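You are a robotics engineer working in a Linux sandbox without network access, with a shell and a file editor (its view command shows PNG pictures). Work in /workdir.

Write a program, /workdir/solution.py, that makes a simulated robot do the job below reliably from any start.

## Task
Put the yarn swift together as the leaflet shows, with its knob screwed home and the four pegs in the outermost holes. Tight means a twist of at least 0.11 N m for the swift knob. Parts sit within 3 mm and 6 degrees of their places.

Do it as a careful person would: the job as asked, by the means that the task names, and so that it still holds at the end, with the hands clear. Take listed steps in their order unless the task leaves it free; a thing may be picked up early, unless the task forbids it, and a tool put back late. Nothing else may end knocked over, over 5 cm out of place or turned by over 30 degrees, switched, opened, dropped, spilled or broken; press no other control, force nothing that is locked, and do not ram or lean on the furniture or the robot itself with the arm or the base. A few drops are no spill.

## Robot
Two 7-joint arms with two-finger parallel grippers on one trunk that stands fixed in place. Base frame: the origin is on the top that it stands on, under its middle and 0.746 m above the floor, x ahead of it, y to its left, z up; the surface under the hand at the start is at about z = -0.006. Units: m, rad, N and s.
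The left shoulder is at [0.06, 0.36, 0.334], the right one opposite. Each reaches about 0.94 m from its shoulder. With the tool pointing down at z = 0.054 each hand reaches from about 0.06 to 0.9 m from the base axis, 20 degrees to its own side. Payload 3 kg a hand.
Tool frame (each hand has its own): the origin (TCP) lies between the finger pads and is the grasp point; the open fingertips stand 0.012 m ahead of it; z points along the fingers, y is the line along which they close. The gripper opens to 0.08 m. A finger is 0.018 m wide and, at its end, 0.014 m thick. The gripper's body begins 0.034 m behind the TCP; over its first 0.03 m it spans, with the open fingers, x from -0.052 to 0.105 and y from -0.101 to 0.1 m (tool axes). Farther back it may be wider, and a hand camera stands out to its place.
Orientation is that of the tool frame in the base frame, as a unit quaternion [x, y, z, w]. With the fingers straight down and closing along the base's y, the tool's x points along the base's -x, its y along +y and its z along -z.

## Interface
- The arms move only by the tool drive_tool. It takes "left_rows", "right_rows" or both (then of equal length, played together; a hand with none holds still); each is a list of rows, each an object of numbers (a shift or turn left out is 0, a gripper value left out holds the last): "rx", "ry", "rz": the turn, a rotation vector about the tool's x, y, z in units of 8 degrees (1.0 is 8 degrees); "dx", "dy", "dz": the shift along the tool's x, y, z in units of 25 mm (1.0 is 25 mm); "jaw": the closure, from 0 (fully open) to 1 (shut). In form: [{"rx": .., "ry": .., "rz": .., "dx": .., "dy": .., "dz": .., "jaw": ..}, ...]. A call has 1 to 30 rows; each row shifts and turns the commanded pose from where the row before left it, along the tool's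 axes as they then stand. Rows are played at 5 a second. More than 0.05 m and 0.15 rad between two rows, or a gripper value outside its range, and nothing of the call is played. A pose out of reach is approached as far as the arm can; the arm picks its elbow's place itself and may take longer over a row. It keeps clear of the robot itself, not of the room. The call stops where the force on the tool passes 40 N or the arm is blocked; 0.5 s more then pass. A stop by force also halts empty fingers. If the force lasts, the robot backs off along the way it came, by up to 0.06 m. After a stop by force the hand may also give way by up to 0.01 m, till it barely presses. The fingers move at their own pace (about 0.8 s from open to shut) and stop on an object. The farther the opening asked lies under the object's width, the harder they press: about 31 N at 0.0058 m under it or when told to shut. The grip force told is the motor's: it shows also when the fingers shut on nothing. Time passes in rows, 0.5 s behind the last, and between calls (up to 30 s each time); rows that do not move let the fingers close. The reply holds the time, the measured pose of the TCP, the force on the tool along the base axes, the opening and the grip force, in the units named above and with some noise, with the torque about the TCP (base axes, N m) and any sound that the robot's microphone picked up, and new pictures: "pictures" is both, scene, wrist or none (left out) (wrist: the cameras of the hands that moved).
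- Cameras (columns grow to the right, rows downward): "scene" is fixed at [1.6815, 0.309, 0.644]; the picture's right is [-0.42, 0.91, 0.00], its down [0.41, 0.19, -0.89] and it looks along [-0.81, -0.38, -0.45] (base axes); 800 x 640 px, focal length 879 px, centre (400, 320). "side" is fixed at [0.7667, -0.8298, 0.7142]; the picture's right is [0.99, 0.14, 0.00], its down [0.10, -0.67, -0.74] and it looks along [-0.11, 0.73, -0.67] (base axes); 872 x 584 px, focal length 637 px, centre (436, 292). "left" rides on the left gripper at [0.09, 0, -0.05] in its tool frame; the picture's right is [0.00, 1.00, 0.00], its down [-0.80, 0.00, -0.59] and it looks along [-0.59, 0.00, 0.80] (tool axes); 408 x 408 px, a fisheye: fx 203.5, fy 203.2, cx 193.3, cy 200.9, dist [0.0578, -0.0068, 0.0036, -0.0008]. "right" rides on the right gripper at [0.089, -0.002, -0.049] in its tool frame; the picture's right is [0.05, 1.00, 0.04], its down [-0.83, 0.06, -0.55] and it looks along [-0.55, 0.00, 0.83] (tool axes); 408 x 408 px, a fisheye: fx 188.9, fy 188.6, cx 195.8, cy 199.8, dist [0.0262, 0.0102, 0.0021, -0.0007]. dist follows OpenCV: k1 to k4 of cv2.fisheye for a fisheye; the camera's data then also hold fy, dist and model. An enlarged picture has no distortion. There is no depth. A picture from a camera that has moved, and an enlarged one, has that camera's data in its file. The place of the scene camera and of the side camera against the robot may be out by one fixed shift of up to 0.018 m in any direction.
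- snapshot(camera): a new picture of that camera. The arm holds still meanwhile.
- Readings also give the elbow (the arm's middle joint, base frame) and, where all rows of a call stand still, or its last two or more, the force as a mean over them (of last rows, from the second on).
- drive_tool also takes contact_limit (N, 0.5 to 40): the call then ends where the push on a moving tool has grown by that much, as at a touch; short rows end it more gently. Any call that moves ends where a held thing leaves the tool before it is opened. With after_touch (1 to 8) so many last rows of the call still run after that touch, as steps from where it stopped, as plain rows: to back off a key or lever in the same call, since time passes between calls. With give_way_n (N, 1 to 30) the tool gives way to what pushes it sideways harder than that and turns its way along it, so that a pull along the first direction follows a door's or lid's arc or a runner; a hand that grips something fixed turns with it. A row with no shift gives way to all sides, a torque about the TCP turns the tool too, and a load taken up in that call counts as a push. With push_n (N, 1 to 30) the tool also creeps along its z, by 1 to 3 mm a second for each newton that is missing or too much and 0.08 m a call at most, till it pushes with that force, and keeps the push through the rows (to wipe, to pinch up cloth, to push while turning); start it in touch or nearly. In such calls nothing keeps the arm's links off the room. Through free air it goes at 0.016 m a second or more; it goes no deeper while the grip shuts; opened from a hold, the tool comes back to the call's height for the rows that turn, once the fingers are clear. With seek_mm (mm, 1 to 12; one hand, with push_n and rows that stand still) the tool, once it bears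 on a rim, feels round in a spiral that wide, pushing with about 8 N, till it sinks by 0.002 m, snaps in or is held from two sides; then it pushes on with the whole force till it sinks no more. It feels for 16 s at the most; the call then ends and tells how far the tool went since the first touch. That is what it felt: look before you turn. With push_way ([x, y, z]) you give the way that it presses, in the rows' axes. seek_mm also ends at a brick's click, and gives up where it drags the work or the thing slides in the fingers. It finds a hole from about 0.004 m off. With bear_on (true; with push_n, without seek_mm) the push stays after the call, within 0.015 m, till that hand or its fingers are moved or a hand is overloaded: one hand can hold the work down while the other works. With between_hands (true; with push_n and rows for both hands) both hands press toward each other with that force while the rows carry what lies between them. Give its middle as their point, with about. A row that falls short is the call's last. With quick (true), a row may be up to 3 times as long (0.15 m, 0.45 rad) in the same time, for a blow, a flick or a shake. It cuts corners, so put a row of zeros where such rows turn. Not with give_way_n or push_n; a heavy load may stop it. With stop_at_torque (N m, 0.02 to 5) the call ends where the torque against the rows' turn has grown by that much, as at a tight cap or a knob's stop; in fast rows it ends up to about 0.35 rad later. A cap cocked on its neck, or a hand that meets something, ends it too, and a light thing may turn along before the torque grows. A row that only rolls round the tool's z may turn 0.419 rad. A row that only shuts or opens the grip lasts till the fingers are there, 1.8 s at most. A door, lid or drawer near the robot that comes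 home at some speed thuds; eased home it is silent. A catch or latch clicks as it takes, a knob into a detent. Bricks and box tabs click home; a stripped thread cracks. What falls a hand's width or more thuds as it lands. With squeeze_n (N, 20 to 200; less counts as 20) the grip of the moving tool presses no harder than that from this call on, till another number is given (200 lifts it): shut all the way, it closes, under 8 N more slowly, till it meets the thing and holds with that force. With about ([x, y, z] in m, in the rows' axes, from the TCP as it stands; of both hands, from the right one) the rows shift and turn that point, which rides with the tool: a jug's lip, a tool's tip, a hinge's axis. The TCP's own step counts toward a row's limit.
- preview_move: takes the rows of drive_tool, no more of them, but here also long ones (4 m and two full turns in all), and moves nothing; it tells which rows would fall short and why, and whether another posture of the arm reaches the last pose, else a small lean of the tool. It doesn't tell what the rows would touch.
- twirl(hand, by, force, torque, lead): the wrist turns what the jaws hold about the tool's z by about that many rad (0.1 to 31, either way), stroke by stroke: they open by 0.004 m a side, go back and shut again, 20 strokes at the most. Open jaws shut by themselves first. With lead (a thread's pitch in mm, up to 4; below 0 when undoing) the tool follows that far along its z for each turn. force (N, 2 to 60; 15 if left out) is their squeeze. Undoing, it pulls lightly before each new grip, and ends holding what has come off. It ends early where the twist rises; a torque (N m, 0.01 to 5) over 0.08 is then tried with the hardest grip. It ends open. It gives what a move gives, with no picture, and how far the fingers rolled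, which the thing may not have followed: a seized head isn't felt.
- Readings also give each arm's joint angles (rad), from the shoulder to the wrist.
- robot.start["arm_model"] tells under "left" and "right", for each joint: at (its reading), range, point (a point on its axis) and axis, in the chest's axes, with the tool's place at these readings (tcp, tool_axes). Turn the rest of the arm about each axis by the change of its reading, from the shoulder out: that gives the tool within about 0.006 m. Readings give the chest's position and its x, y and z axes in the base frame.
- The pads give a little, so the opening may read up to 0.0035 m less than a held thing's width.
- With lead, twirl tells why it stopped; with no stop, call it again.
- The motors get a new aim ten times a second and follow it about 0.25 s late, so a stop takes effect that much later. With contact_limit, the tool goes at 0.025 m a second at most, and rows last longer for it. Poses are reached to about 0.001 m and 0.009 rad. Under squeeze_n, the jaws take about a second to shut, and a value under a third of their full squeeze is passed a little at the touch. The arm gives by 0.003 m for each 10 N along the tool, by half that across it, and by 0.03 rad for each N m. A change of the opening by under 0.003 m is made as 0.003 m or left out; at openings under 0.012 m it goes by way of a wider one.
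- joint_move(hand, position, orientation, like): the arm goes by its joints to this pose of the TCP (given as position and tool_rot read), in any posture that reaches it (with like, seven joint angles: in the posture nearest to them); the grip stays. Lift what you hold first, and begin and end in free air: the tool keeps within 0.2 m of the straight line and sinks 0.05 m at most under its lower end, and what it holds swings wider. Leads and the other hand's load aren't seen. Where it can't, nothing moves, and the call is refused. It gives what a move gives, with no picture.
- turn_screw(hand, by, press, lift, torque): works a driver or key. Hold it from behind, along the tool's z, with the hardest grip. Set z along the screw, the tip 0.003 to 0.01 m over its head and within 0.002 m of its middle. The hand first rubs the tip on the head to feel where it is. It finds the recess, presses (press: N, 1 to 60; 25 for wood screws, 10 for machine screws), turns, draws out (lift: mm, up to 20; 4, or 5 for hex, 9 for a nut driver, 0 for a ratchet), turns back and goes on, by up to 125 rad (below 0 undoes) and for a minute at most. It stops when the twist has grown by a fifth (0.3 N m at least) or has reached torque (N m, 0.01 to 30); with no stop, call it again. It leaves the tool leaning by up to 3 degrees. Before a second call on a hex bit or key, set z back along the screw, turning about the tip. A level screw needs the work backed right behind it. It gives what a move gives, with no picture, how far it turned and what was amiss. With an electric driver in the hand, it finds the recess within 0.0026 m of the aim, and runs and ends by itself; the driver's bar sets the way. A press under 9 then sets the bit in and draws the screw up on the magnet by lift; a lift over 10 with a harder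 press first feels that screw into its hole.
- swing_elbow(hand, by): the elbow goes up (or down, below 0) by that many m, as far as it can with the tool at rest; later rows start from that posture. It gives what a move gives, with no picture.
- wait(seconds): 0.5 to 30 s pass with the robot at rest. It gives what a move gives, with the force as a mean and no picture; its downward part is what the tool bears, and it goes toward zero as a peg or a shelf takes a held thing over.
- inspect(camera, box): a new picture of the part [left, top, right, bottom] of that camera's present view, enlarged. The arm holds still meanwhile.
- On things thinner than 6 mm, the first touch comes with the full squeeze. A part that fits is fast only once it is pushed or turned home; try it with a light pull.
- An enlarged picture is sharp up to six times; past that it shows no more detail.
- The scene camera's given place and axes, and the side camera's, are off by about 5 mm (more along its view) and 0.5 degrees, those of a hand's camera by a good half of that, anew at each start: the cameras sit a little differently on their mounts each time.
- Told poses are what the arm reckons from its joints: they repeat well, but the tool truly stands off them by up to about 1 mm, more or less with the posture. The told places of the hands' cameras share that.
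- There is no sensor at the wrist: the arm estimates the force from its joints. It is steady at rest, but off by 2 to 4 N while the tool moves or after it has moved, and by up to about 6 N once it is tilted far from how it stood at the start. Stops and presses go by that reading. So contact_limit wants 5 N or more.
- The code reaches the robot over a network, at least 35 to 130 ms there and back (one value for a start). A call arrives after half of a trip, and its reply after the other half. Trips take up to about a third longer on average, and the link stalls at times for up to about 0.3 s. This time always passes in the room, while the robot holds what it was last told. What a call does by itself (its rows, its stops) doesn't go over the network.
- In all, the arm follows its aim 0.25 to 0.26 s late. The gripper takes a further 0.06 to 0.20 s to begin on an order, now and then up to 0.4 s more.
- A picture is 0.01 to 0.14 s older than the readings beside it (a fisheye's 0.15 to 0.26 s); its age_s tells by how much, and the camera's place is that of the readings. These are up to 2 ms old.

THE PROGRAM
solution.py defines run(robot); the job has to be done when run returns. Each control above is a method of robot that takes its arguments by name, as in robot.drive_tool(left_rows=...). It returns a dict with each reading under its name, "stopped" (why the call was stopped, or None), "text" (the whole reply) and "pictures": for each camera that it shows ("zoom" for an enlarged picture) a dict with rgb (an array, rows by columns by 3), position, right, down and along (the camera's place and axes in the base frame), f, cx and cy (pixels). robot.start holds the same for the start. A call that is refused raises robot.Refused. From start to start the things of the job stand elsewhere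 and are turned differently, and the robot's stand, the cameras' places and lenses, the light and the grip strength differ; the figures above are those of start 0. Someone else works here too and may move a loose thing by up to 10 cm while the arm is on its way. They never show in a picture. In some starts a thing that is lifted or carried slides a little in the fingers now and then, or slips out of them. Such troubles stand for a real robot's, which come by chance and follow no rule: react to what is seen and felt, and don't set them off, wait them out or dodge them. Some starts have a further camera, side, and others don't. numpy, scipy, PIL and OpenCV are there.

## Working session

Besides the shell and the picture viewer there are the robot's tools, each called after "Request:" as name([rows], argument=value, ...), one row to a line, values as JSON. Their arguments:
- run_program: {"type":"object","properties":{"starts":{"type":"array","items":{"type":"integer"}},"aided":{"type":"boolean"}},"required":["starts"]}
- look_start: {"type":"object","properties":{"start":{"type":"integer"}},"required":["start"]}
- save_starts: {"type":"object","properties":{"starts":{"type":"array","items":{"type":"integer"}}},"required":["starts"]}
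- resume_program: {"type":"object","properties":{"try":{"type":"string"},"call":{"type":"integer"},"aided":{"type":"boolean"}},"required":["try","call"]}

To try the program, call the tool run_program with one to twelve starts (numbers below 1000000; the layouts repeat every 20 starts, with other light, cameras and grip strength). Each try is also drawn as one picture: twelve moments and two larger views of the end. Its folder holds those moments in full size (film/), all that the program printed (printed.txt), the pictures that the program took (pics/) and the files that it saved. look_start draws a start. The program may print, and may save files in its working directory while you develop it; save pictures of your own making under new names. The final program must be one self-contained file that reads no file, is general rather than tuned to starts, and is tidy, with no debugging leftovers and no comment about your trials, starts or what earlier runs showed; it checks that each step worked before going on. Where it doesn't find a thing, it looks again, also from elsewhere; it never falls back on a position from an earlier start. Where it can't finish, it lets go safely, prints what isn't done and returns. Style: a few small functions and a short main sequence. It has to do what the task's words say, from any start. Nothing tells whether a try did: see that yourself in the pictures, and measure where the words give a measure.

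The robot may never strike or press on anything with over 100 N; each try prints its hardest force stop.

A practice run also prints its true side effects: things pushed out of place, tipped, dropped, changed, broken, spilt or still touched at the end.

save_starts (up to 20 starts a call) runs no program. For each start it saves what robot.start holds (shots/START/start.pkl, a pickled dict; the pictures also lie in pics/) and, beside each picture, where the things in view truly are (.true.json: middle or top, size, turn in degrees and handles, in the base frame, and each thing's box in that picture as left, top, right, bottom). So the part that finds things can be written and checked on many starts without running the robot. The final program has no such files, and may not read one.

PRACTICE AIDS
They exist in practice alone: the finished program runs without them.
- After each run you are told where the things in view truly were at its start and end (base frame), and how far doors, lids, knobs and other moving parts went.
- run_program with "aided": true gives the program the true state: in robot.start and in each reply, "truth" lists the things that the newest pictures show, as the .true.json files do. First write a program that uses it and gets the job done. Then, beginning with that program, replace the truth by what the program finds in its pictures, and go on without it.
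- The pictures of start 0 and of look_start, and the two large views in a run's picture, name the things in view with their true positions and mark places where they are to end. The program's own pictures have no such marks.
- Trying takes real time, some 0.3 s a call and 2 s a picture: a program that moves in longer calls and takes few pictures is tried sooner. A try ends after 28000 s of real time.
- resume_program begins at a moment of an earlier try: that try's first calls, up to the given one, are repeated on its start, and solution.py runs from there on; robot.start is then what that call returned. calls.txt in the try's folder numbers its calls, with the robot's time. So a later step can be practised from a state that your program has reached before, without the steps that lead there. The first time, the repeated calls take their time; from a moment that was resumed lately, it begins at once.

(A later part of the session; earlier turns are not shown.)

```bash
cd /workdir && grep -v '^$' runs/040_start209/printed.txt | tail -70 | cut -c1-220
```

```text
  t1363.0 jump left [370. 540. 380.] yaw -0 lean 0 gap 31.4 dq 0.00
  t1364.7 jump right [ 338. -367.  378.] yaw -1 lean 0 gap 79.9 dq 0.00
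  t1368.0 jump right [ 487. -229.  378.] yaw 17 lean 0 gap 79.9 dq 0.01
  t1371.3 jump right [631. -83. 378.] yaw 26 lean 0 gap 79.9 dq 0.01
  t1375.4 jump right [ 370. -540.  380.] yaw -0 lean 0 gap 79.9 dq 0.01
  t1378.9 jump left [ 383. -296.  378.] yaw -64 lean 0 gap 31.4 dq 0.03
  t1381.9 jump left [ 511. -143.  378.] yaw -48 lean 0 gap 31.4 dq 0.02
  t1384.8 jump left [635.  -4. 378.] yaw -32 lean 0 gap 31.4 dq 0.02
  t1388.5 jump left [759. 128. 378.] yaw -18 lean 0 gap 31.4 dq 0.02
>> locate_board
<< locate_board 0.50 board [ 638.4 -122.2   -1.5] tilt [0. 0.] yaw 48.5 cpu 0.5
  seen False upper arm 0.03
>> search
<< search 0.38 upper arm [867.2 288.2  57.3] tilt [ 3.8 -1. ] yaw 82.5 | 0.31 upper arm [992.9 121.1  63.7] tilt [ 1.3 -0.1] yaw 172.8 cpu 1.0
Looking again, as the swift cannot be found.
>> take_stock
  t1398.2 jump left [370. 540. 380.] yaw -0 lean 0 gap 31.4 dq 0.01
  t1399.9 jump right [ 338. -367.  378.] yaw -1 lean 0 gap 79.9 dq 0.00
  t1403.1 jump right [ 487. -229.  378.] yaw 17 lean 0 gap 79.9 dq 0.01
  t1406.6 jump right [631. -83. 378.] yaw 26 lean 0 gap 79.9 dq 0.00
  t1410.7 jump right [ 370. -540.  380.] yaw -0 lean 0 gap 79.9 dq 0.00
  t1414.6 jump left [ 383. -296.  378.] yaw -64 lean 0 gap 31.4 dq 0.07
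  t1418.3 jump left [ 511. -143.  378.] yaw -48 lean 0 gap 31.4 dq 0.02
  t1421.1 jump left [635.  -4. 378.] yaw -32 lean 0 gap 31.4 dq 0.01
  t1424.1 jump left [760. 128. 378.] yaw -18 lean 0 gap 31.4 dq 0.02
>> locate_board
<< locate_board 0.48 board [ 638.1 -122.3   -1.5] tilt [0. 0.] yaw 48.5 cpu 0.5
  seen False upper arm 0.03
>> search
<< search 0.38 upper arm [867.  288.2  58. ] tilt [ 4.1 -1.1] yaw 82.5 | 0.30 upper arm [987.1 121.1  59.1] tilt [ 7.1 -0.6] yaw 172.5 cpu 0.9
Looking again, as the swift cannot be found.
>> take_stock
  t1433.7 jump left [370. 540. 380.] yaw -0 lean 0 gap 31.4 dq 0.01
  t1435.4 jump right [ 337. -367.  378.] yaw -1 lean 0 gap 79.9 dq 0.00
  t1439.4 jump right [ 487. -229.  378.] yaw 17 lean 0 gap 79.9 dq 0.01
  t1442.9 jump right [631. -83. 378.] yaw 26 lean 0 gap 79.9 dq 0.01
  t1446.8 jump right [ 370. -540.  380.] yaw -0 lean 0 gap 79.9 dq 0.01
  t1450.5 jump left [ 383. -296.  378.] yaw -64 lean 0 gap 31.4 dq 0.06
  t1453.5 jump left [ 511. -144.  378.] yaw -48 lean 0 gap 31.4 dq 0.03
  t1457.0 jump left [635.  -4. 378.] yaw -32 lean 0 gap 31.4 dq 0.01
  t1460.0 jump left [759. 128. 378.] yaw -18 lean 0 gap 31.4 dq 0.01
>> locate_board
<< locate_board 0.51 board [ 638.2 -122.3   -1.5] tilt [0. 0.] yaw 48.5 cpu 0.5
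  seen False upper arm 0.02
>> search
<< search 0.41 upper arm [865.1 286.9  56.3] tilt [ 3.7 -2.1] yaw 83.0 | 0.24 upper arm [857.8 248.6  58.9] tilt [ 6.1 -2.4] yaw 82.9 cpu 0.9
Looking again, as the swift cannot be found.
>> take_stock
  t1469.5 jump left [370. 540. 380.] yaw -0 lean 0 gap 31.4 dq 0.00
  t1472.0 jump right [ 337. -367.  378.] yaw -1 lean 0 gap 79.9 dq 0.00
  t1476.0 jump right [ 487. -229.  378.] yaw 17 lean 0 gap 79.9 dq 0.01
  t1479.4 jump right [631. -83. 378.] yaw 26 lean 0 gap 79.9 dq 0.00
  t1483.3 jump right [ 370. -540.  380.] yaw -0 lean 0 gap 79.9 dq 0.00
  t1486.8 jump left [ 383. -296.  378.] yaw -64 lean 0 gap 31.4 dq 0.03
  t1490.6 jump left [ 511. -144.  378.] yaw -48 lean 0 gap 31.4 dq 0.00
  t1493.5 jump left [635.  -4. 378.] yaw -32 lean 0 gap 31.4 dq 0.01
  t1496.5 jump left [759. 128. 378.] yaw -18 lean 0 gap 31.4 dq 0.00
>> locate_board
<< locate_board 0.50 board [ 638.3 -122.4   -1.5] tilt [0. 0.] yaw 48.4 cpu 0.5
  seen False upper arm 0.03
>> search
<< search 0.38 upper arm [865.5 277.5  58.9] tilt [ 4.5 -0.5] yaw 82.0 | 0.30 upper arm [996.6 118.5  63.6] tilt [-1.3  1. ] yaw 172.3 cpu 1.0
Looking again, as the swift cannot be found.
Not done: knob, tightening, peg, peg, peg, peg
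  t1503.6 jump left [ 620. -101.  217.] yaw -52 lean 0 gap 31.4 dq 0.02
  t1510.1 drive left False [ 620. -101.  107.] d [-0.43 -0.9   0.43] r [ 0.05 -0.05 -0.06] F [ 0.5 -1.1 -1.6] gap 31.4 stopped in row 28 (left hand): the force on the tool changed by as much as was asked; the commanded p
  t1511.9 gap 43.4 -> 43.2 grip 0.1 F [-1.3 -2.7  0.6] 
  t1513.9 drive left True [ 619. -102.  217.] d [0.5 1.3 0.4] r [-0.  0.  0.] F [-0.4 -1.9 -1.8] gap 43.2  
  t1518.1 jump left [370. 540. 380.] yaw -0 lean 0 gap 43.2 dq 0.00
CPU 130.284991794
```

```bash
cd /workdir && cat src/80_moves.py
```

```text
# ---------------------------------------------------------------- handling parts

TOUCH = 7


def confirm(bench, hand, part):
    """Measure a part from where the hand is, and return the pictures; forget it if it is gone."""
    hand.rest()
    views = hand.look_at(part, 0.008)
    if not measure(bench, part, views):
        if part not in bench.swift:
            bench.forget(part)
        raise Trouble(f"the {part.kind.name} is not where it was")
    return views


def approach(bench, part, seat):
    """Bring a hand over a part and measure it there; the plan for taking it, or NO_PLAN."""
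    plan = best_plan(bench, part, seat)
    for _ in range(4):
        if plan is NO_PLAN or plan.hand.load:
            return plan
        hand = plan.hand
        bench.travel(hand, above(part.pose @ plan.grip, STANDOFF))
        lay_down(bench, part, confirm(bench, hand, part))
        grasp, obstacles = part.pose @ plan.grip, bench.obstacles(part)
        if approach_cost(hand, grasp, jaw_gap(part), STANDOFF, obstacles, np.inf) == np.inf:
            plan = best_plan(bench, part, seat)
        elif distance(above(grasp, STANDOFF), hand.aim) < 0.008:
            return plan
    return NO_PLAN


def reach_for(part, plan):
    """Lower the open fingers round a part."""
    hand, grasp = plan.hand, part.pose @ plan.grip
    hand.set_gap(jaw_gap(part))
    hand.drive(shift(0.05 * unit(Z - grasp[2, 1] * grasp[:3, 1])) @ grasp)
    hand.drive(grasp, 0.025, contact_limit=TOUCH)
    if distance(hand.tool, grasp) > 2.5 * MM:
        raise Trouble(f"the fingers met something beside the {part.kind.name}")


def take(bench, part, plan):
    """Grip a part, once the camera has seen that it is still between the fingers."""
    hand = plan.hand
    reach_for(part, plan)
    confirm(bench, hand, part)
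    hand.set_gap(0)
    if abs(hand.gap - part.kind.width * part.scale * MM) > 3.5 * MM:
        raise Trouble(f"the fingers missed the {part.kind.name}")
    hand.load, hand.grip, hand.source = part, plan.grip, hand.aim


def let_go(hand, rise):
    hand.set_gap(hand.gap + 0.012)
    hand.load = None
    hand.drive(above(hand.aim, rise), 0.08)
    hand.rest()


def put_back(bench, hand):
    """Set the load down by touch where it was taken from."""
    part = hand.load
    bench.travel(hand, above(hand.source, LIFT))
    hand.drive(hand.source, 0.02, contact_limit=TOUCH)
    let_go(hand, LIFT)
    bench.forget(part)


def check_load(bench, hand):
    part = hand.load
    if hand.gap < 0.6 * part.kind.width * MM:
        hand.load = None
        bench.forget(part)
        raise Trouble(f"the {part.kind.name} slipped out of the fingers")


def measure_load(bench, hand):
    """Measure how the held part sits in the fingers."""
    hand.rest()
    check_load(bench, hand)
    part = hand.load
    views = hand.look_at(part)
    if not measure(bench, part, views):
        views = hand.look_at(part, 0.025)
        slides = (shift(6 * MM * (x * X + z * Z)) @ turn(12 * DEG * pitch * Y)
                  for x, z, pitch in RANDOM.normal(size=(60, 3)))
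        part.pose = best_fit(fit(part.at(hand.tool @ slide @ inv(hand.grip)), views)
                             for slide in slides).part.pose
        if not measure(bench, part, views):
            put_back(bench, hand)
            raise Trouble(f"the {part.kind.name} sat badly in the fingers")
    hand.grip = inv(part.pose) @ views[0].tool


def measure_swift(bench, hand, part, shifts=SLIDE, turns=SPIN):
    """Measure one part of the swift, and move the others along with it."""
    before = part.at(part.pose)
    if not measure(bench, part, hand.look_at(part), shifts, turns):
        return False
    for other in bench.swift:
        if other is not part:
            turning = part.kind is FOOT or part.kind in ARMS and other.kind in (*ARMS, PEG)
            other.pose = level_move(before, part, turning) @ other.pose
    return True


def review_swift(bench):
    """Measure the arms, and how the feet are turned under them, from above; the hand that did."""
    foot, cross = bench.mounted(FOOT, CROSS)
    hand = bench.nearest_hand(foot.centre)
    go_to_view(bench, hand, foot.centre, 0.3)
    in_place = measure_swift(bench, hand, bench.mounted(FOOT, LOWER_ARM)[-1])
    views, others = [hand.look(foot.point(20 * Z), 0.12)], bench.others(foot, cross)
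    feet = best_fit(fit(foot.at(foot.pose @ turn(yaw * DEG * Z)), views, others, SLIDE, SPIN)
                    for yaw in range(-40, 41, 5))
    if not in_place or feet.support < 0.52:
        raise Trouble("the swift is not where it was")
    cross.pose, foot.pose = level_move(foot, feet.part) @ cross.pose, feet.part.pose
    return hand


def tool_at_seat(hand, seat):
    """The nearest tool pose at which the load is in its seat."""
    period = hand.load.kind.period
    twist = heading((inv(pose_of(seat)) @ hand.load.pose)[:3, 0])
    return pose_of(seat) @ turn((twist - wrap(twist, period) if period else twist) * Z) @ hand.grip


def sight_seat(bench, hand, seat, hover):
    """Measure the load and the swift from a pose where the one does not hide the other."""
    inward = np.sign(hover[:3, 1] @ (hand.shoulder - hover[:3, 3])) * Y
    obstacles = bench.obstacles(hand.load)
    for aside in (55, 85, -55) if hand.load.kind in BARS and seat.anchor else (0, 35, -35):
        tool = hover @ shift(aside * MM * inward)
        if aside and (hand.arm.solve(tool) is None or obstacles.laden_room(hand, tool) < 5 * MM):
            continue
        bench.travel(hand, tool)
        measure_load(bench, hand)
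        if not seat.anchor or measure_swift(bench, hand, seat.anchor):
            return
    raise Trouble("the swift is not where it was")


def carry(bench, hand, seat):
    """Lift the load, and bring it over a seat by what the camera sees of both."""
    part, height = hand.load, hover_height(seat)
    if distance(hand.aim, hand.source) < 0.01:
        hand.drive(above(hand.aim, LIFT), 0.06)
    check_load(bench, hand)
    seated = part.at(pose_of(seat))
    cost, spin = best_spin(hand, seated, hand.grip, height, bench.obstacles(part), np.inf)
    if cost == np.inf:
        raise Trouble(f"the {part.kind.name} cannot be put there as it is held")
    sight_seat(bench, hand, seat, above(seated.pose @ spin @ hand.grip, height))
    hand.drive(above(tool_at_seat(hand, seat), height - 0.015))


def wiggle_past(hand, seat, ledge, misses):
    goal, wiggle = tool_at_seat(hand, seat), (0.7 + 0.3 * misses) * MM
    hand.drive(above(goal, ledge + 3 * MM), 0.025, contact_limit=TOUCH)
    hand.drive(above(goal, max(ledge - 4 * MM, 0)), 0.002, wiggle, contact_limit=TOUCH)


def height_over(seat, part):
    return part.pose[2, 3] - pose_of(seat)[2, 3]


def lower_past(bench, hand, seat, ledge):
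    """Lower the load past a height at which it may catch; while it does, ease off and aim anew."""
    for misses in range(6):
        wiggle_past(hand, seat, ledge, misses)
        measure_load(bench, hand)
        if height_over(seat, hand.load) < max(ledge - 2 * MM, 1.3 * MM):
            return
        hand.drive(above(hand.aim, 4 * MM))
        hand.rest()
        measure_swift(bench, hand, seat.anchor)
        hand.drive(above(tool_at_seat(hand, seat), height_over(seat, hand.load)), 0.005)
    raise Trouble(f"the {hand.load.kind.name} keeps catching")


def twist_down(hand, seat, depth):
    """Twist a peg to and fro down its snug hole. As the arms tip under it, the hand goes
    that far past the seat and comes back."""
    goal, hole = tool_at_seat(hand, seat), pose_of(seat)[:3, 3]
    heights = np.arange(hand.aim[2, 3] - goal[2, 3], -depth, -0.3 * MM)
    hand.follow([turn_about(hole, 10 * DEG * np.sin(row * np.pi / 4) * Z) @ above(goal, height)
                 for row, height in enumerate(heights)], contact_limit=10)
    hand.drive(above(goal, max(hand.aim[2, 3] - goal[2, 3], 0)), 0.01)
    hand.rest()


def press_home(bench, hand, seat):
    """Press a peg in until the camera sees its shoulder on the arm."""
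    peg, mouth = hand.load, seat.ledges[0]
    if not is_stuck(peg, seat):
        wiggle_past(hand, seat, mouth, 0)
    for misses in range(4):
        twist_down(hand, seat, (12 + 2 * misses) * peg.scale * MM)
        check_load(bench, hand)
        views, tipped = hand.look_at(peg), seat.anchor.at(seat.anchor.pose)
        measure(bench, peg, views)
        hand.grip = inv(peg.pose) @ views[0].tool
        tipped = best_fit(fit(tipped, views, [peg], reach * MM) for reach in (2, 4, 8)).part
        proud = (inv(tipped.pose @ seat.place) @ peg.pose)[2, 3]
        if proud < 1.5 * MM:
            return
        if proud > mouth - 2 * MM:
            hand.drive(above(tool_at_seat(hand, seat), mouth + 0.01), 0.02)
            raise Trouble("the peg missed its hole")


def put_in(bench, hand, seat):
    if not seat.anchor:
        hand.drive(tool_at_seat(hand, seat), 0.012, contact_limit=TOUCH)
        hand.rest()
    elif hand.load.kind is PEG:
        press_home(bench, hand, seat)
    else:
        for ledge in (*seat.ledges, 0):
            lower_past(bench, hand, seat, ledge)
        if hand.load.kind is KNOB:
            hand.twirl(7)


def is_stuck(part, seat):
    return part.kind is PEG and distance(part.pose, pose_of(seat)) < 0.014


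def transfer(bench, part, seat):
    """Take a part, put it in a seat and measure it there; False if that is out of reach."""
    plan = approach(bench, part, seat)
    if plan is NO_PLAN:
        return False
    hand = plan.hand
    if not hand.load:
        take(bench, part, plan)
    if not is_stuck(part, seat):
        carry(bench, hand, seat)
    put_in(bench, hand, seat)
    let_go(hand, max(hover_height(seat), STANDOFF))
    if seat.anchor:
        measure_swift(bench, hand, seat.anchor)
    turns = TWIRLED if part.kind is KNOB else 5 * DEG
    if not measure(bench, part, hand.look_at(part), turns=turns):
        bench.forget(part)
        raise Trouble(f"the {part.kind.name} did not stay where it was put")
    return True


def move_swift(bench, offset, angle):
    """Grip a mounted bar, and so slide the swift over the board and turn its arms."""
    handle = bar_to_move_by(bench, offset, angle)
    if not handle or (plan := approach(bench, *handle)) is NO_PLAN:
        raise Trouble("no hand can get at the swift")
    hand, bar = plan.hand, handle[0]
    reach_for(bar, plan)
    hand.set_gap(0)
    hand.follow([shift(share * offset) @ turn_about(bar.centre, share * angle * Z) @ hand.aim
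                 for share in np.linspace(0, 1, 30)], contact_limit=15)
    for part, moved in zip(bench.swift, moved_swift(bench, offset, angle)):
        part.pose = moved.pose
    let_go(hand, LIFT)
    review_swift(bench)


def draw_nearer(bench, bar):
    """Hook an open finger behind a bar that lies too far off, near one end, and pull it in."""
    def way(hand, x, yaw, pitch):
        frame = shift(bar.point([x, 0, 19])) @ turn((heading(bar.axes[:, 0]) + yaw * DEG) * Z)
        pull = shift(0.05 * np.sign(bar.local(hand.shoulder)[1]) * bar.axes[:, 1] * [1, 1, 0])
        return [place @ turn(share * pitch * DEG * Y) @ POINT_DOWN
                for place, share in ((frame, 1), (pull @ frame, 0.75))]

    def cost(option):
        return sum(approach_cost(option[0], tool, OPEN, HOVER, obstacles, np.inf)
                   for tool in way(*option))

    end, obstacles = bar.shape.bounds[1, 0] - 43, bench.obstacles(bar)
    yaws = (-145, -140, -40, -35, 35, 40, 140, 145)
    best = min(itertools.product(bench.hands, (-end, end), yaws, np.arange(-45, 46, 2.5)), key=cost)
    hand = best[0]
    if cost(best) == np.inf:
        raise Trouble(f"no hand can get at the {bar.kind.name}")
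    bench.travel(hand, above(way(*best)[0], STANDOFF))
    hand.set_gap(OPEN)
    lay_down(bench, bar, confirm(bench, hand, bar))
    hooked, pulled = way(*best)
    if hand.drive(hooked, 0.025, contact_limit=TOUCH):
        hand.drive(pulled, 0.025, contact_limit=TOUCH)
    let_go(hand, STANDOFF)
    bench.forget(bar)
```

```bash
cd /workdir && cat src/70_plan.py
```

```text
# ---------------------------------------------------------------- choosing a grasp

Plan = namedtuple("Plan", "cost hand grip")
NO_PLAN = Plan(np.inf, None, None)
Seat = namedtuple("Seat", "place anchor ledges", defaults=(None, ()))
STANDOFF = 0.07
HOVER = 0.035


def seat_of(bench, kind, hole=0):
    """Where a part belongs: its pose in the frame of the part that it is placed by, and the
    heights above that at which it may catch."""
    foot, size = bench.swift[0], bench.board.scale * MM
    ledges = [height * size for height in kind.ledges]
    across = turn((kind in (CROSS, UPPER_ARM)) * np.pi / 2 * Z)
    arms = bench.mounted(*ARMS)
    if kind is PEG and len(arms) == 2:
        place = np.array([OUTER_HOLE * (-1) ** (hole // 2), 0, PEG.seat - LOWER_ARM.seat])
        return Seat(shift(place * size), arms[hole % 2], ledges)
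    if kind is UPPER_ARM and arms:
        return Seat(across, arms[0], ledges)
    return Seat(shift(kind.seat * size * Z) @ across, foot, ledges)


def pose_of(seat):
    return seat.anchor.pose @ seat.place if seat.anchor else seat.place


def open_seats(bench, kind):
    """The seat for a kind of part; for a peg the empty holes, the farthest from the rack first."""
    seats = [seat_of(bench, kind, hole) for hole in range(4 if kind is PEG else 1)]
    seats.sort(key=lambda seat: -distance(pose_of(seat), bench.loose(RACK)[0].pose))
    return [seat for seat in seats
            if all(distance(peg.pose, pose_of(seat)) > 0.06 for peg in bench.mounted(PEG))]


def hover_height(seat):
    return max(seat.ledges, default=0) + HOVER


def jaw_gap(part):
    return (part.kind.width * part.scale + 13) * MM


def is_fallen(part):
    return part.kind not in BARS and part.axes[2, 2] < 0.8


def grasp_frames(part, floor):
    """Upright frames at a part's grasp points, in its own frame, each with its cost."""
    for x, z, cost in part.kind.grips:
        if not is_fallen(part):
            yield shift(np.array([x, 0, z]) * part.scale * MM), cost
            continue
        point = part.point([x, 0, z])
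        point[2] = max(point[2], floor(point) + 16.5 * MM)
        along = inv(part.pose) @ shift(point) @ turn(heading(part.axes[:, 2]) * Z)
        for yaw in range(0, 360, 90 if part.kind is SPACER else 180):
            yield along @ turn(yaw * DEG * Z), cost


def holds(part, floor):
    """Tool poses on a part, in its frame, each with what speaks against it; the best first."""
    boxes = np.concatenate([hand_boxes(jaw_gap(part)), CAMERA_BOXES])
    options = []
    for (frame, cost), pitch in itertools.product(grasp_frames(part, floor), range(-60, 61, 15)):
        hold = frame @ turn(pitch * DEG * Y) @ POINT_DOWN
        if box_distance(part.at(inv(hold)).cloud / MM, boxes).min() > 2:
            options.append((cost + (pitch / 30) ** 2, hold))
    return sorted(options, key=lambda option: option[0])


def suits_mounting(part, hold):
    """A part has to be held from above, near its middle, and the knob along its axis."""
    return hold[2, 2] < -np.cos((3 if part.kind is KNOB else 65) * DEG) and abs(hold[0, 3]) < 0.11


def approach_cost(hand, tool, gap, rise, obstacles, limit):
    """How tight it is to bring the hand straight down to a pose; infinite above the limit."""
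    tools = [shift(height * Z) @ tool for height in np.linspace(0, rise, 4)]
    room = np.inf
    for pose in tools:
        room = min(room, obstacles.hand_room(pose, gap)) if hand.arm.may_reach(pose) else 0
        if room < 1.2 * MM or 12 * MM / (room + 3 * MM) > limit:
            return np.inf
    postures = [hand.arm.solve(pose) for pose in (tools[0], tools[-1])]
    if (any(joints is None for joints in postures)
            or obstacles.arm_room(hand.arm, postures[0]) < 0.015):
        return np.inf
    twist = abs(postures[0][6] - hand.arm.limits[6].mean())
    strain = 0.1 / (min(map(hand.arm.room, postures)) + 0.04) + 0.05 * twist
    return 12 * MM / (room + 3 * MM) + strain + sum(is_like(tool, pose) for pose in hand.mishaps)


def best_spin(hand, part, hold, rise, obstacles, limit):
    """Among the turns that leave a part alike, the one that suits a hold best, and its cost."""
    best, period = (np.inf, np.eye(4)), part.kind.period or 15 * DEG
    for angle in np.arange(0, 2 * np.pi - 1e-6, period):
        spin = turn(angle * Z)
        cost = approach_cost(hand, part.pose @ spin @ hold, jaw_gap(part), rise, obstacles, limit)
        if cost < limit:
            best, limit = (cost, spin), cost
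    return best


def plan_transfer(hands, part, seat, obstacles, limit=12.0):
    """The best way to take a part so that it can be lowered into a seat, or NO_PLAN."""
    def placing(hand, hold, limit):
        if seat.anchor and not suits_mounting(part, hold):
            return np.inf
        return best_spin(hand, seated, hold, hover_height(seat), obstacles, limit)[0]

    best, seated = NO_PLAN, part.at(pose_of(seat))
    for hand in hands:
        if hand.load is part:
            return Plan(0, hand, hand.grip) if placing(hand, hand.grip, limit) < limit else NO_PLAN
    if obstacles.covers(part):
        return NO_PLAN
    for (cost, hold), hand in itertools.product(holds(part, obstacles.floor), hands):
        if cost > limit - 0.6:
            break
        taking, spin = best_spin(hand, part, hold, STANDOFF, obstacles, limit - cost - 0.3)
        cost += taking
        if cost < limit and (total := cost + placing(hand, hold, limit - cost)) < limit:
            best, limit = Plan(total, hand, spin @ hold), total
    return best


def best_plan(bench, part, seat):
    return plan_transfer(bench.hands, part, seat, bench.obstacles(part))


def taker(bench, part, things):
    """A hand that could pick a part up from among those things, or None."""
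    return plan_transfer(bench.hands, part, Seat(part.pose), Obstacles(bench.board, things)).hand


def moved_swift(bench, offset, angle):
    """The parts of the swift as they would be with it shifted and its arms turned."""
    turning = shift(offset) @ turn_about(bench.swift[0].centre, angle * Z)
    return [part.at((turning if part.kind in (*ARMS, PEG) else shift(offset)) @ part.pose)
            for part in bench.swift]


def bar_to_move_by(bench, offset, angle):
    """A mounted bar by which the swift can be moved so, with its place afterwards; or None."""
    handles = bench.mounted(*ARMS) or bench.mounted(CROSS) * (not angle)
    for bar, moved in zip(bench.swift, moved_swift(bench, offset, angle)):
        seat = Seat(moved.pose)
        if bar in handles and best_plan(bench, bar, seat) is not NO_PLAN:
            return bar, seat
    return None


def way_to_uncover(bench, part):
    """The least shift of the swift and turn of its arms that lets a hand at a part, or None."""
    def room(offset, angle):
        clouds = [other.cloud for other in moved_swift(bench, offset, angle)]
        clouds += [other.cloud + offset for other in parts_to_come(bench, RING)]
        return around.tree.query(np.vstack(clouds))[0].min()

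    around, rest = bench.obstacles(*bench.swift), bench.others(part, *bench.swift)
    moves = itertools.product(np.arange(-4, 5) * 45, (-80, -40, 0, 40), (-45, -22, 0, 22, 45))
    for along, across, degrees in sorted(moves, key=norm)[1:]:
        offset, angle = bench.board.axes @ [along, across, 0] * MM, degrees * DEG
        if (np.all(abs(bench.board.local(bench.swift[0].centre + offset))[:2] < [290, 55])
                and all(room(share * offset, share * angle) > min(0.012, 0.5 * room(0 * offset, 0))
                        for share in (1, 0.75, 0.5, 0.25))
                and taker(bench, part, rest + moved_swift(bench, offset, angle))
                and bar_to_move_by(bench, offset, angle)):
            return offset, angle
    return None


def crowd_round(bench, part):
    """The fewest loose parts that can and have to be moved to let a hand at a part."""
    movable = [other for other in bench.loose(*STACK) + bench.loose(PEG)
               if other is not part and taker(bench, other, bench.others(other))]
    crowds = (crowd for count in (1, 2) for crowd in itertools.combinations(movable, count))
    return next((crowd for crowd in crowds if taker(bench, part, bench.others(part, *crowd))), ())


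def parts_to_come(bench, kind):
    """The parts that are still to be mounted before one of this kind, as they will sit."""
    earlier = itertools.takewhile(lambda other: other is not kind, STACK[len(bench.swift):])
    return [Part(other, pose_of(seat_of(bench, other)), bench.board.scale) for other in earlier]


def is_handy(bench, part, pose):
    """Whether a part at that pose is out of the swift's way and can be mounted in its turn."""
    to_come = parts_to_come(bench, part.kind)
    gone = bench.loose(*(other.kind for other in to_come))
    obstacles = Obstacles(bench.board, bench.others(part, *gone) + to_come)
    if min(Obstacles(bench.board, to_come).lift_rooms(part.at(pose))) < 6 * MM:
        return False
    return any(plan_transfer(bench.hands, part.at(pose), seat, obstacles, 7.0) is not NO_PLAN
               for seat in open_seats(bench, part.kind))


def free_spots(bench, part, hand):
    """Poses in which a part could lie on the board, the roomiest and easiest for a hand first."""
    crowd = Obstacles(bench.board, bench.others(part) + parts_to_come(bench, RING))
    lying = resting(part.kind, 89 * DEG * (part.kind is PEG), part.scale).pose
    period = 360 if is_fallen(part) or part.kind is PEG else 180 if part.kind in BARS else 30
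    spots = []
    for along, across, yaw in np.mgrid[-320:321:40, -112:113:28, 0:period:30].reshape(3, -1).T:
        place = shift((along * X + across * Y) * MM) @ turn(yaw * DEG * Z)
        spot = part.at(bench.board.pose @ place @ lying)
        room = crowd.part_room(spot.at(above(spot.pose, 3 * MM)))
        if room > 0.015 and np.mean(crowd.floor(spot.cloud) < bench.board.pose[2, 3] - MM) < 0.2:
            strain = (norm((spot.centre - hand.shoulder)[:2]) - 0.52) ** 2 + RANDOM.uniform(0, 0.01)
            spots.append((strain - min(crowd.lift_rooms(spot)), spot.pose))
    return [pose for _, pose in sorted(spots, key=lambda spot: spot[0])]


def spot_aside(bench, part, hand):
    """A free spot that a part can be moved to and mounted from, or None.

    A fallen knob or spacer that cannot be stood up is let go leaning, to topple upright,
    or else is laid so that this can be done next.
    """
    def leaning(pose, degrees):
        return pose @ resting(part.kind, degrees * DEG, part.scale).pose

    def can_move(thing, pose):
        return plan_transfer(bench.hands, thing, Seat(pose), obstacles) is not NO_PLAN

    spots, obstacles = free_spots(bench, part, hand)[:90], bench.obstacles(part)
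    for lean in (0, 30, 90, 110) if is_fallen(part) and part.kind is not PEG else (0,):
        for pose in spots:
            if (can_move(part, leaning(pose, lean)) and is_handy(bench, part, pose)
                    and (lean != 90 or can_move(part.at(leaning(pose, 90)), leaning(pose, 30)))):
                return Seat(leaning(pose, lean))
    return None
```

```bash
cd /workdir && grep -n 'transfer knob' runs/040_start209/printed.txt | head -2; n=$(grep -n '>> transfer knob' runs/040_start209/printed.txt | head -1 | cut -d: -f1); sed -n "$n,+75p" runs/040_start209/printed.txt | cut -c1-200; grep 'Looking' runs/040_start209/printed.txt | uniq -c
```

```text
89:>> transfer knob
520:>> transfer knob
>> transfer knob
>> approach knob
  t175.3 jump right [ 370. -540.  380.] yaw -0 lean 0 gap 39.9 dq 0.00
  t179.1 jump left [731. -44.  86.] yaw -20 lean 0 gap 79.9 dq 0.04
  #4 measure True 0.91 knob [731.5 -44.   -1.5] tilt [-0.2 -0.1] yaw 65.2 d [ 0.41 -0.05 -0.02] r [ 0.13 -0.22 -4.59]
<< approach left 1.4 [ 0.  0. 17.] pitch 0 cpu 0.6
  t181.7 gap 44.3 -> 43.9 grip 0.1 F [ 1.7 -0.4  2.6] 
  t182.9 drive left True [731. -44.  66.] d [ 0.3  -0.45  0.1 ] r [ 0.22 -0.05  0.01] F [ 0.9 -3.   1.1] gap 43.9  
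  t185.6 drive left True [731. -44.  16.] d [ 0.1   0.05 -0.6 ] r [ 0.22 -0.05  0.12] F [-0.2 -2.7  2.6] gap 43.9  
  #5 measure True 0.80 knob [731.3 -44.1  -1.2] tilt [-0. -0.] yaw 63.4 d [-0.14 -0.06  0.31] r [ 0.02 -0.02 -0.01]
  t188.7 gap 0.0 -> 31.4 grip 33.0 F [-0.2 -2.3  2.4] 
  t191.4 drive left True [731. -44. 126.] d [ 0.02 -0.09 -0.17] r [ 0.22 -0.06  0.16] F [ 0.9 -2.2  0.9] gap 31.4  
  t192.6 jump left [731. -44. 170.] yaw -27 lean 0 gap 31.4 dq 0.01
  t196.8 jump left [ 474. -138.  170.] yaw 169 lean 0 gap 31.0 dq 0.06
  t198.2 jump left [ 474. -138.   51.] yaw 169 lean 0 gap 31.0 dq 0.04
  #6 measure True 0.81 knob [ 474.9 -137.8   34.2] tilt [ 0.3 -0. ] yaw -105.8 d [-0.21  0.12  0.65] r [ 0.1   0.03 -4.68]
  t200.4 drive left True [ 474. -138.   35.] d [ 0.06 -0.59  0.11] r [-0.07 -0.13  0.11] F [ 0.5 -1.9  1.6] gap 31.0  
  t202.8 drive left True [ 474. -138.   15.] d [0.46 0.11 0.31] r [-0.07 -0.13  0.11] F [ 0.5 -1.9  3.5] gap 31.0  
  t204.9 gap 43.0 -> 42.9 grip 0.0 F [ 0.8 -2.   2.7] 
  t206.6 drive left True [ 474. -138.   85.] d [ 0.46  0.18 -0.57] r [-0.11  0.01  0.13] F [ 0.7 -1.6  0.4] gap 42.9  
  #7 measure True 0.93 knob [ 475.1 -137.4   -1.1] tilt [-0.1  0. ] yaw -101.3 d [0.34 0.21 0.11] r [0.05 0.07 0.01]
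<< transfer True knob [ 475.1 -137.4   -1.1] tilt [-0.1  0. ] yaw -101.3 off [ 0.8 -0.4  0.4] cpu 1.2
>> transfer cross foot
>> approach cross foot
  t215.2 jump left [ 400. -156.   87.] yaw -152 lean 5 gap 42.9 dq 0.04
  #8 measure True 0.97 cross foot [ 329.1 -195.8   -4.4] tilt [-3.7  3.3] yaw -151.5 d [-0.61 -0.73 -0.95] r [ 0.12 -0.29  0.11]
<< approach left 2.5 [-81.   0.  18.] pitch 0 cpu 0.8
  t217.8 gap 47.2 -> 46.9 grip 0.1 F [ 1.1 -2.   1. ] 
  t218.6 drive left True [ 397. -153.   66.] d [ 0.07 -0.06  0.21] r [-0.11  0.14 -0.02] F [ 0.1 -1.4  1.3] gap 46.9  
  t221.5 drive left True [ 399. -156.   16.] d [ 0.92 -0.33  0.04] r [-0.04  0.28  0.12] F [-0.3 -2.3  3.2] gap 46.9  
  #9 measure True 0.91 cross foot [ 329.  -195.9   -4.1] tilt [-3.9  3.1] yaw -151.5 d [-0.07 -0.08 -0.19] r [ 0.2  -0.2   0.04]
  t224.0 gap 0.0 -> 33.7 grip 33.0 F [-1.  -2.4  2.5] 
  t226.6 drive left True [ 399. -156.  126.] d [ 0.15  0.38 -0.45] r [0.08 0.16 0.  ] F [ 0.6 -1.9 -0.4] gap 33.7  
  t229.7 jump left [516. -88. 136.] yaw -42 lean 0 gap 33.7 dq 0.01
  #10 measure True 0.93 cross foot [ 576.6 -142.1  114.7] tilt [ 1.3 -2.3] yaw -41.8 d [ 0.13 -0.06 -3.62] r [2.17 1.3  0.08]
  #11 measure True 0.91 spindle foot [ 613.2 -100.9   -1.8] tilt [-0.1 -0. ] yaw 48.8 d [ 0.52 -0.31 -0.3 ] r [-0.03  0.01  0.56]
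  t232.9 drive left True [552. -47. 121.] d [ 0.4   0.02 -0.04] r [-0.11 -0.1   0.24] F [ 0.2 -2.5 -0.1] gap 33.7  
  ledge 85 miss 0
  t234.3 drive left True [552. -47. 104.] d [ 0.    0.22 -0.24] r [-0.   -0.14  0.24] F [ 0.3 -2.1  2.3] gap 33.7  
  t238.5 drive left True [552. -47.  97.] d [ 0.2  -0.08 -0.24] r [-0.   -0.14  0.24] F [-0.1 -1.9  1. ] gap 33.7  
  #12 measure True 0.93 cross foot [ 613.7 -101.    79. ] tilt [-0.2 -0.1] yaw -41.0 d [-0.01 -0.24 -0.15] r [ 0.1   0.   -0.07]
  ledge 74 miss 0
  t240.9 drive left True [552. -47.  93.] d [ 0.32 -0.1   0.16] r [ 0.09 -0.19  0.23] F [ 0.4 -1.7  1.3] gap 33.7  
  t245.1 drive left True [552. -47.  86.] d [ 1.12 -0.8   2.76] r [-0.32 -0.64  0.23] F [ 1.2 -0.8  5.5] gap 33.7  
  #13 measure True 0.93 cross foot [ 614.3 -101.6   72.3] tilt [-0.9  0.8] yaw -40.9 d [-0.4  -0.05  0.75] r [-0.45 -0.19  0.02]
  t247.4 drive left True [552. -47.  90.] d [ 0.12 -0.05 -0.87] r [0.14 0.   0.22] F [ 0.  -2.3  1.5] gap 33.7  
  #14 measure True 0.93 spindle foot [ 613.5 -101.2   -1.8] tilt [-0.1 -0. ] yaw 48.9 d [ 0.28 -0.23  0.03] r [-0.   -0.    0.05]
  t249.8 drive left True [552. -47.  90.] d [0.08 0.07 0.32] r [-0.16 -0.3   0.22] F [ 0.9 -1.1  0.2] gap 33.7  
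  ledge 74 miss 1
  t250.6 drive left True [552. -47.  93.] d [ 0.78 -0.13  0.36] r [-0.08 -0.09  0.11] F [-0.1 -2.8 -1.6] gap 33.7  
  t255.0 drive left True [552. -47.  86.] d [ 0.38 -0.33 -0.24] r [-0.04  0.02 -0.04] F [-0.3 -2.   1.1] gap 33.7  
  #15 measure True 0.93 cross foot [ 613.7 -101.3   67.8] tilt [0.  0.1] yaw -41.1 d [-0.05  0.37  0.27] r [-0.05  0.08  0.03]
  ledge 23 miss 0
  t259.0 drive left True [552. -47.  42.] d [ 0.99 -0.04  0.2 ] r [-0.09  0.04 -0.06] F [ 0.  -2.5 -0.8] gap 33.7  
  t263.2 drive left True [552. -47.  35.] d [ 0.59  0.06 -0.2 ] r [-0.09  0.04 -0.06] F [ 0.  -1.2  1.8] gap 33.7  
  #16 measure True 0.90 cross foot [ 613.9 -101.1   17. ] tilt [-0.  0.] yaw -41.1 d [-0.11  0.18  0.06] r [0.04 0.01 0.03]
  ledge 11 miss 0
  t265.5 drive left True [552. -47.  31.] d [ 0.41  0.16 -0.02] r [ 0.    0.12 -0.02] F [ 0.2 -1.4  2.3] gap 33.7  
  t269.3 drive left False [552. -47.  24.] d [ 0.21 -0.14  2.78] r [-0.29 -0.01 -0.06] F [-0.3 -1.2  1.1] gap 33.7 stopped in row 15 (left hand): the force on the tool changed by as much as was asked;
  #17 measure True 0.93 cross foot [ 613.4 -101.5    8. ] tilt [-0.1  0.3] yaw -41.0 d [-0.05  0.15  0.14] r [0.03 0.08 0.01]
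  t271.6 drive left True [552. -48.  31.] d [-1.1 -0.3 -0.6] r [0.15 0.07 0.04] F [ 0.5 -1.6 -1.4] gap 33.7  
  #18 measure True 0.90 spindle foot [ 612.8 -101.6   -1.3] tilt [-0.1 -0. ] yaw 49.0 d [-0.64 -0.46  0.5 ] r [-0.01  0.    0.11]
  t274.1 drive left True [551. -48.  30.] d [-0.39 -0.53 -1.05] r [0.4  0.19 0.01] F [ 0.5 -1.3 -0.4] gap 33.7  
  ledge 11 miss 1
  t275.0 drive left True [551. -48.  31.] d [-0.59 -0.73 -0.91] r [0.4  0.19 0.01] F [-0.1 -1.2  0.2] gap 33.7  
  t279.2 drive left True [551. -48.  24.] d [-0.89 -0.43 -1.01] r [0.4  0.19 0.01] F [ 0.9 -1.7  1. ] gap 33.7  
  #19 measure True 0.93 cross foot [ 611.7 -101.9    4.6] tilt [ 0.1 -0.4] yaw -41.0 d [-0.19 -0.1   0.05] r [-0.    0.03 -0.05]
  ledge 0 miss 0
  t281.5 drive left True [551. -48.  20.] d [-0.81 -0.51 -0.69] r [0.33 0.16 0.02] F [ 1.  -1.2  1.7] gap 33.7  
  t283.7 drive left True [551. -48.  17.] d [-0.91  0.19  0.11] r [ 0.38  0.26 -0.08] F [-0.8 -1.2  5.7] gap 33.7  
  #20 measure True 0.95 cross foot [ 611.9 -101.6   -1.2] tilt [ 0.1 -0.2] yaw -41.1 d [ 0.02 -0.31  0.63] r [-0.19 -0.06 -0.16]
  t286.2 gap 45.7 -> 45.5 grip 0.0 F [ 0.8 -1.6  1.7] 
  t288.5 drive left True [551. -48. 137.] d [-0.59 -0.88 -1.1 ] r [ 0.29 -0.2  -0.06] F [ 0.2 -1.9 -1.4] gap 45.5  
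  #21 measure True 0.80 spindle foot [ 612.1 -101.9   -2.2] tilt [-0.1  0. ] yaw 48.9 d [-0.77 -0.28 -0.93] r [-0.02  0.02 -0.08]
  #22 measure True 0.96 cross foot [ 611.7 -101.7   -2.1] tilt [ 0. -0.] yaw -41.1 d [-0.22 -0.09 -0.9 ] r [-0.15 -0.08 -0.01]
<< transfer True cross foot [ 611.7 -101.7   -2.1] tilt [ 0. -0.] yaw -41.1 off [0.4 0.1 0.1] cpu 3.2
      1 Looking again, as the spacer is not where it was.
      1 Looking again, as the lower arm keeps catching.
      1 Looking again, as the knob does not sit right.
      1 Looking again, as the swift is not where it was.
     16 Looking again, as the swift cannot be found.
```

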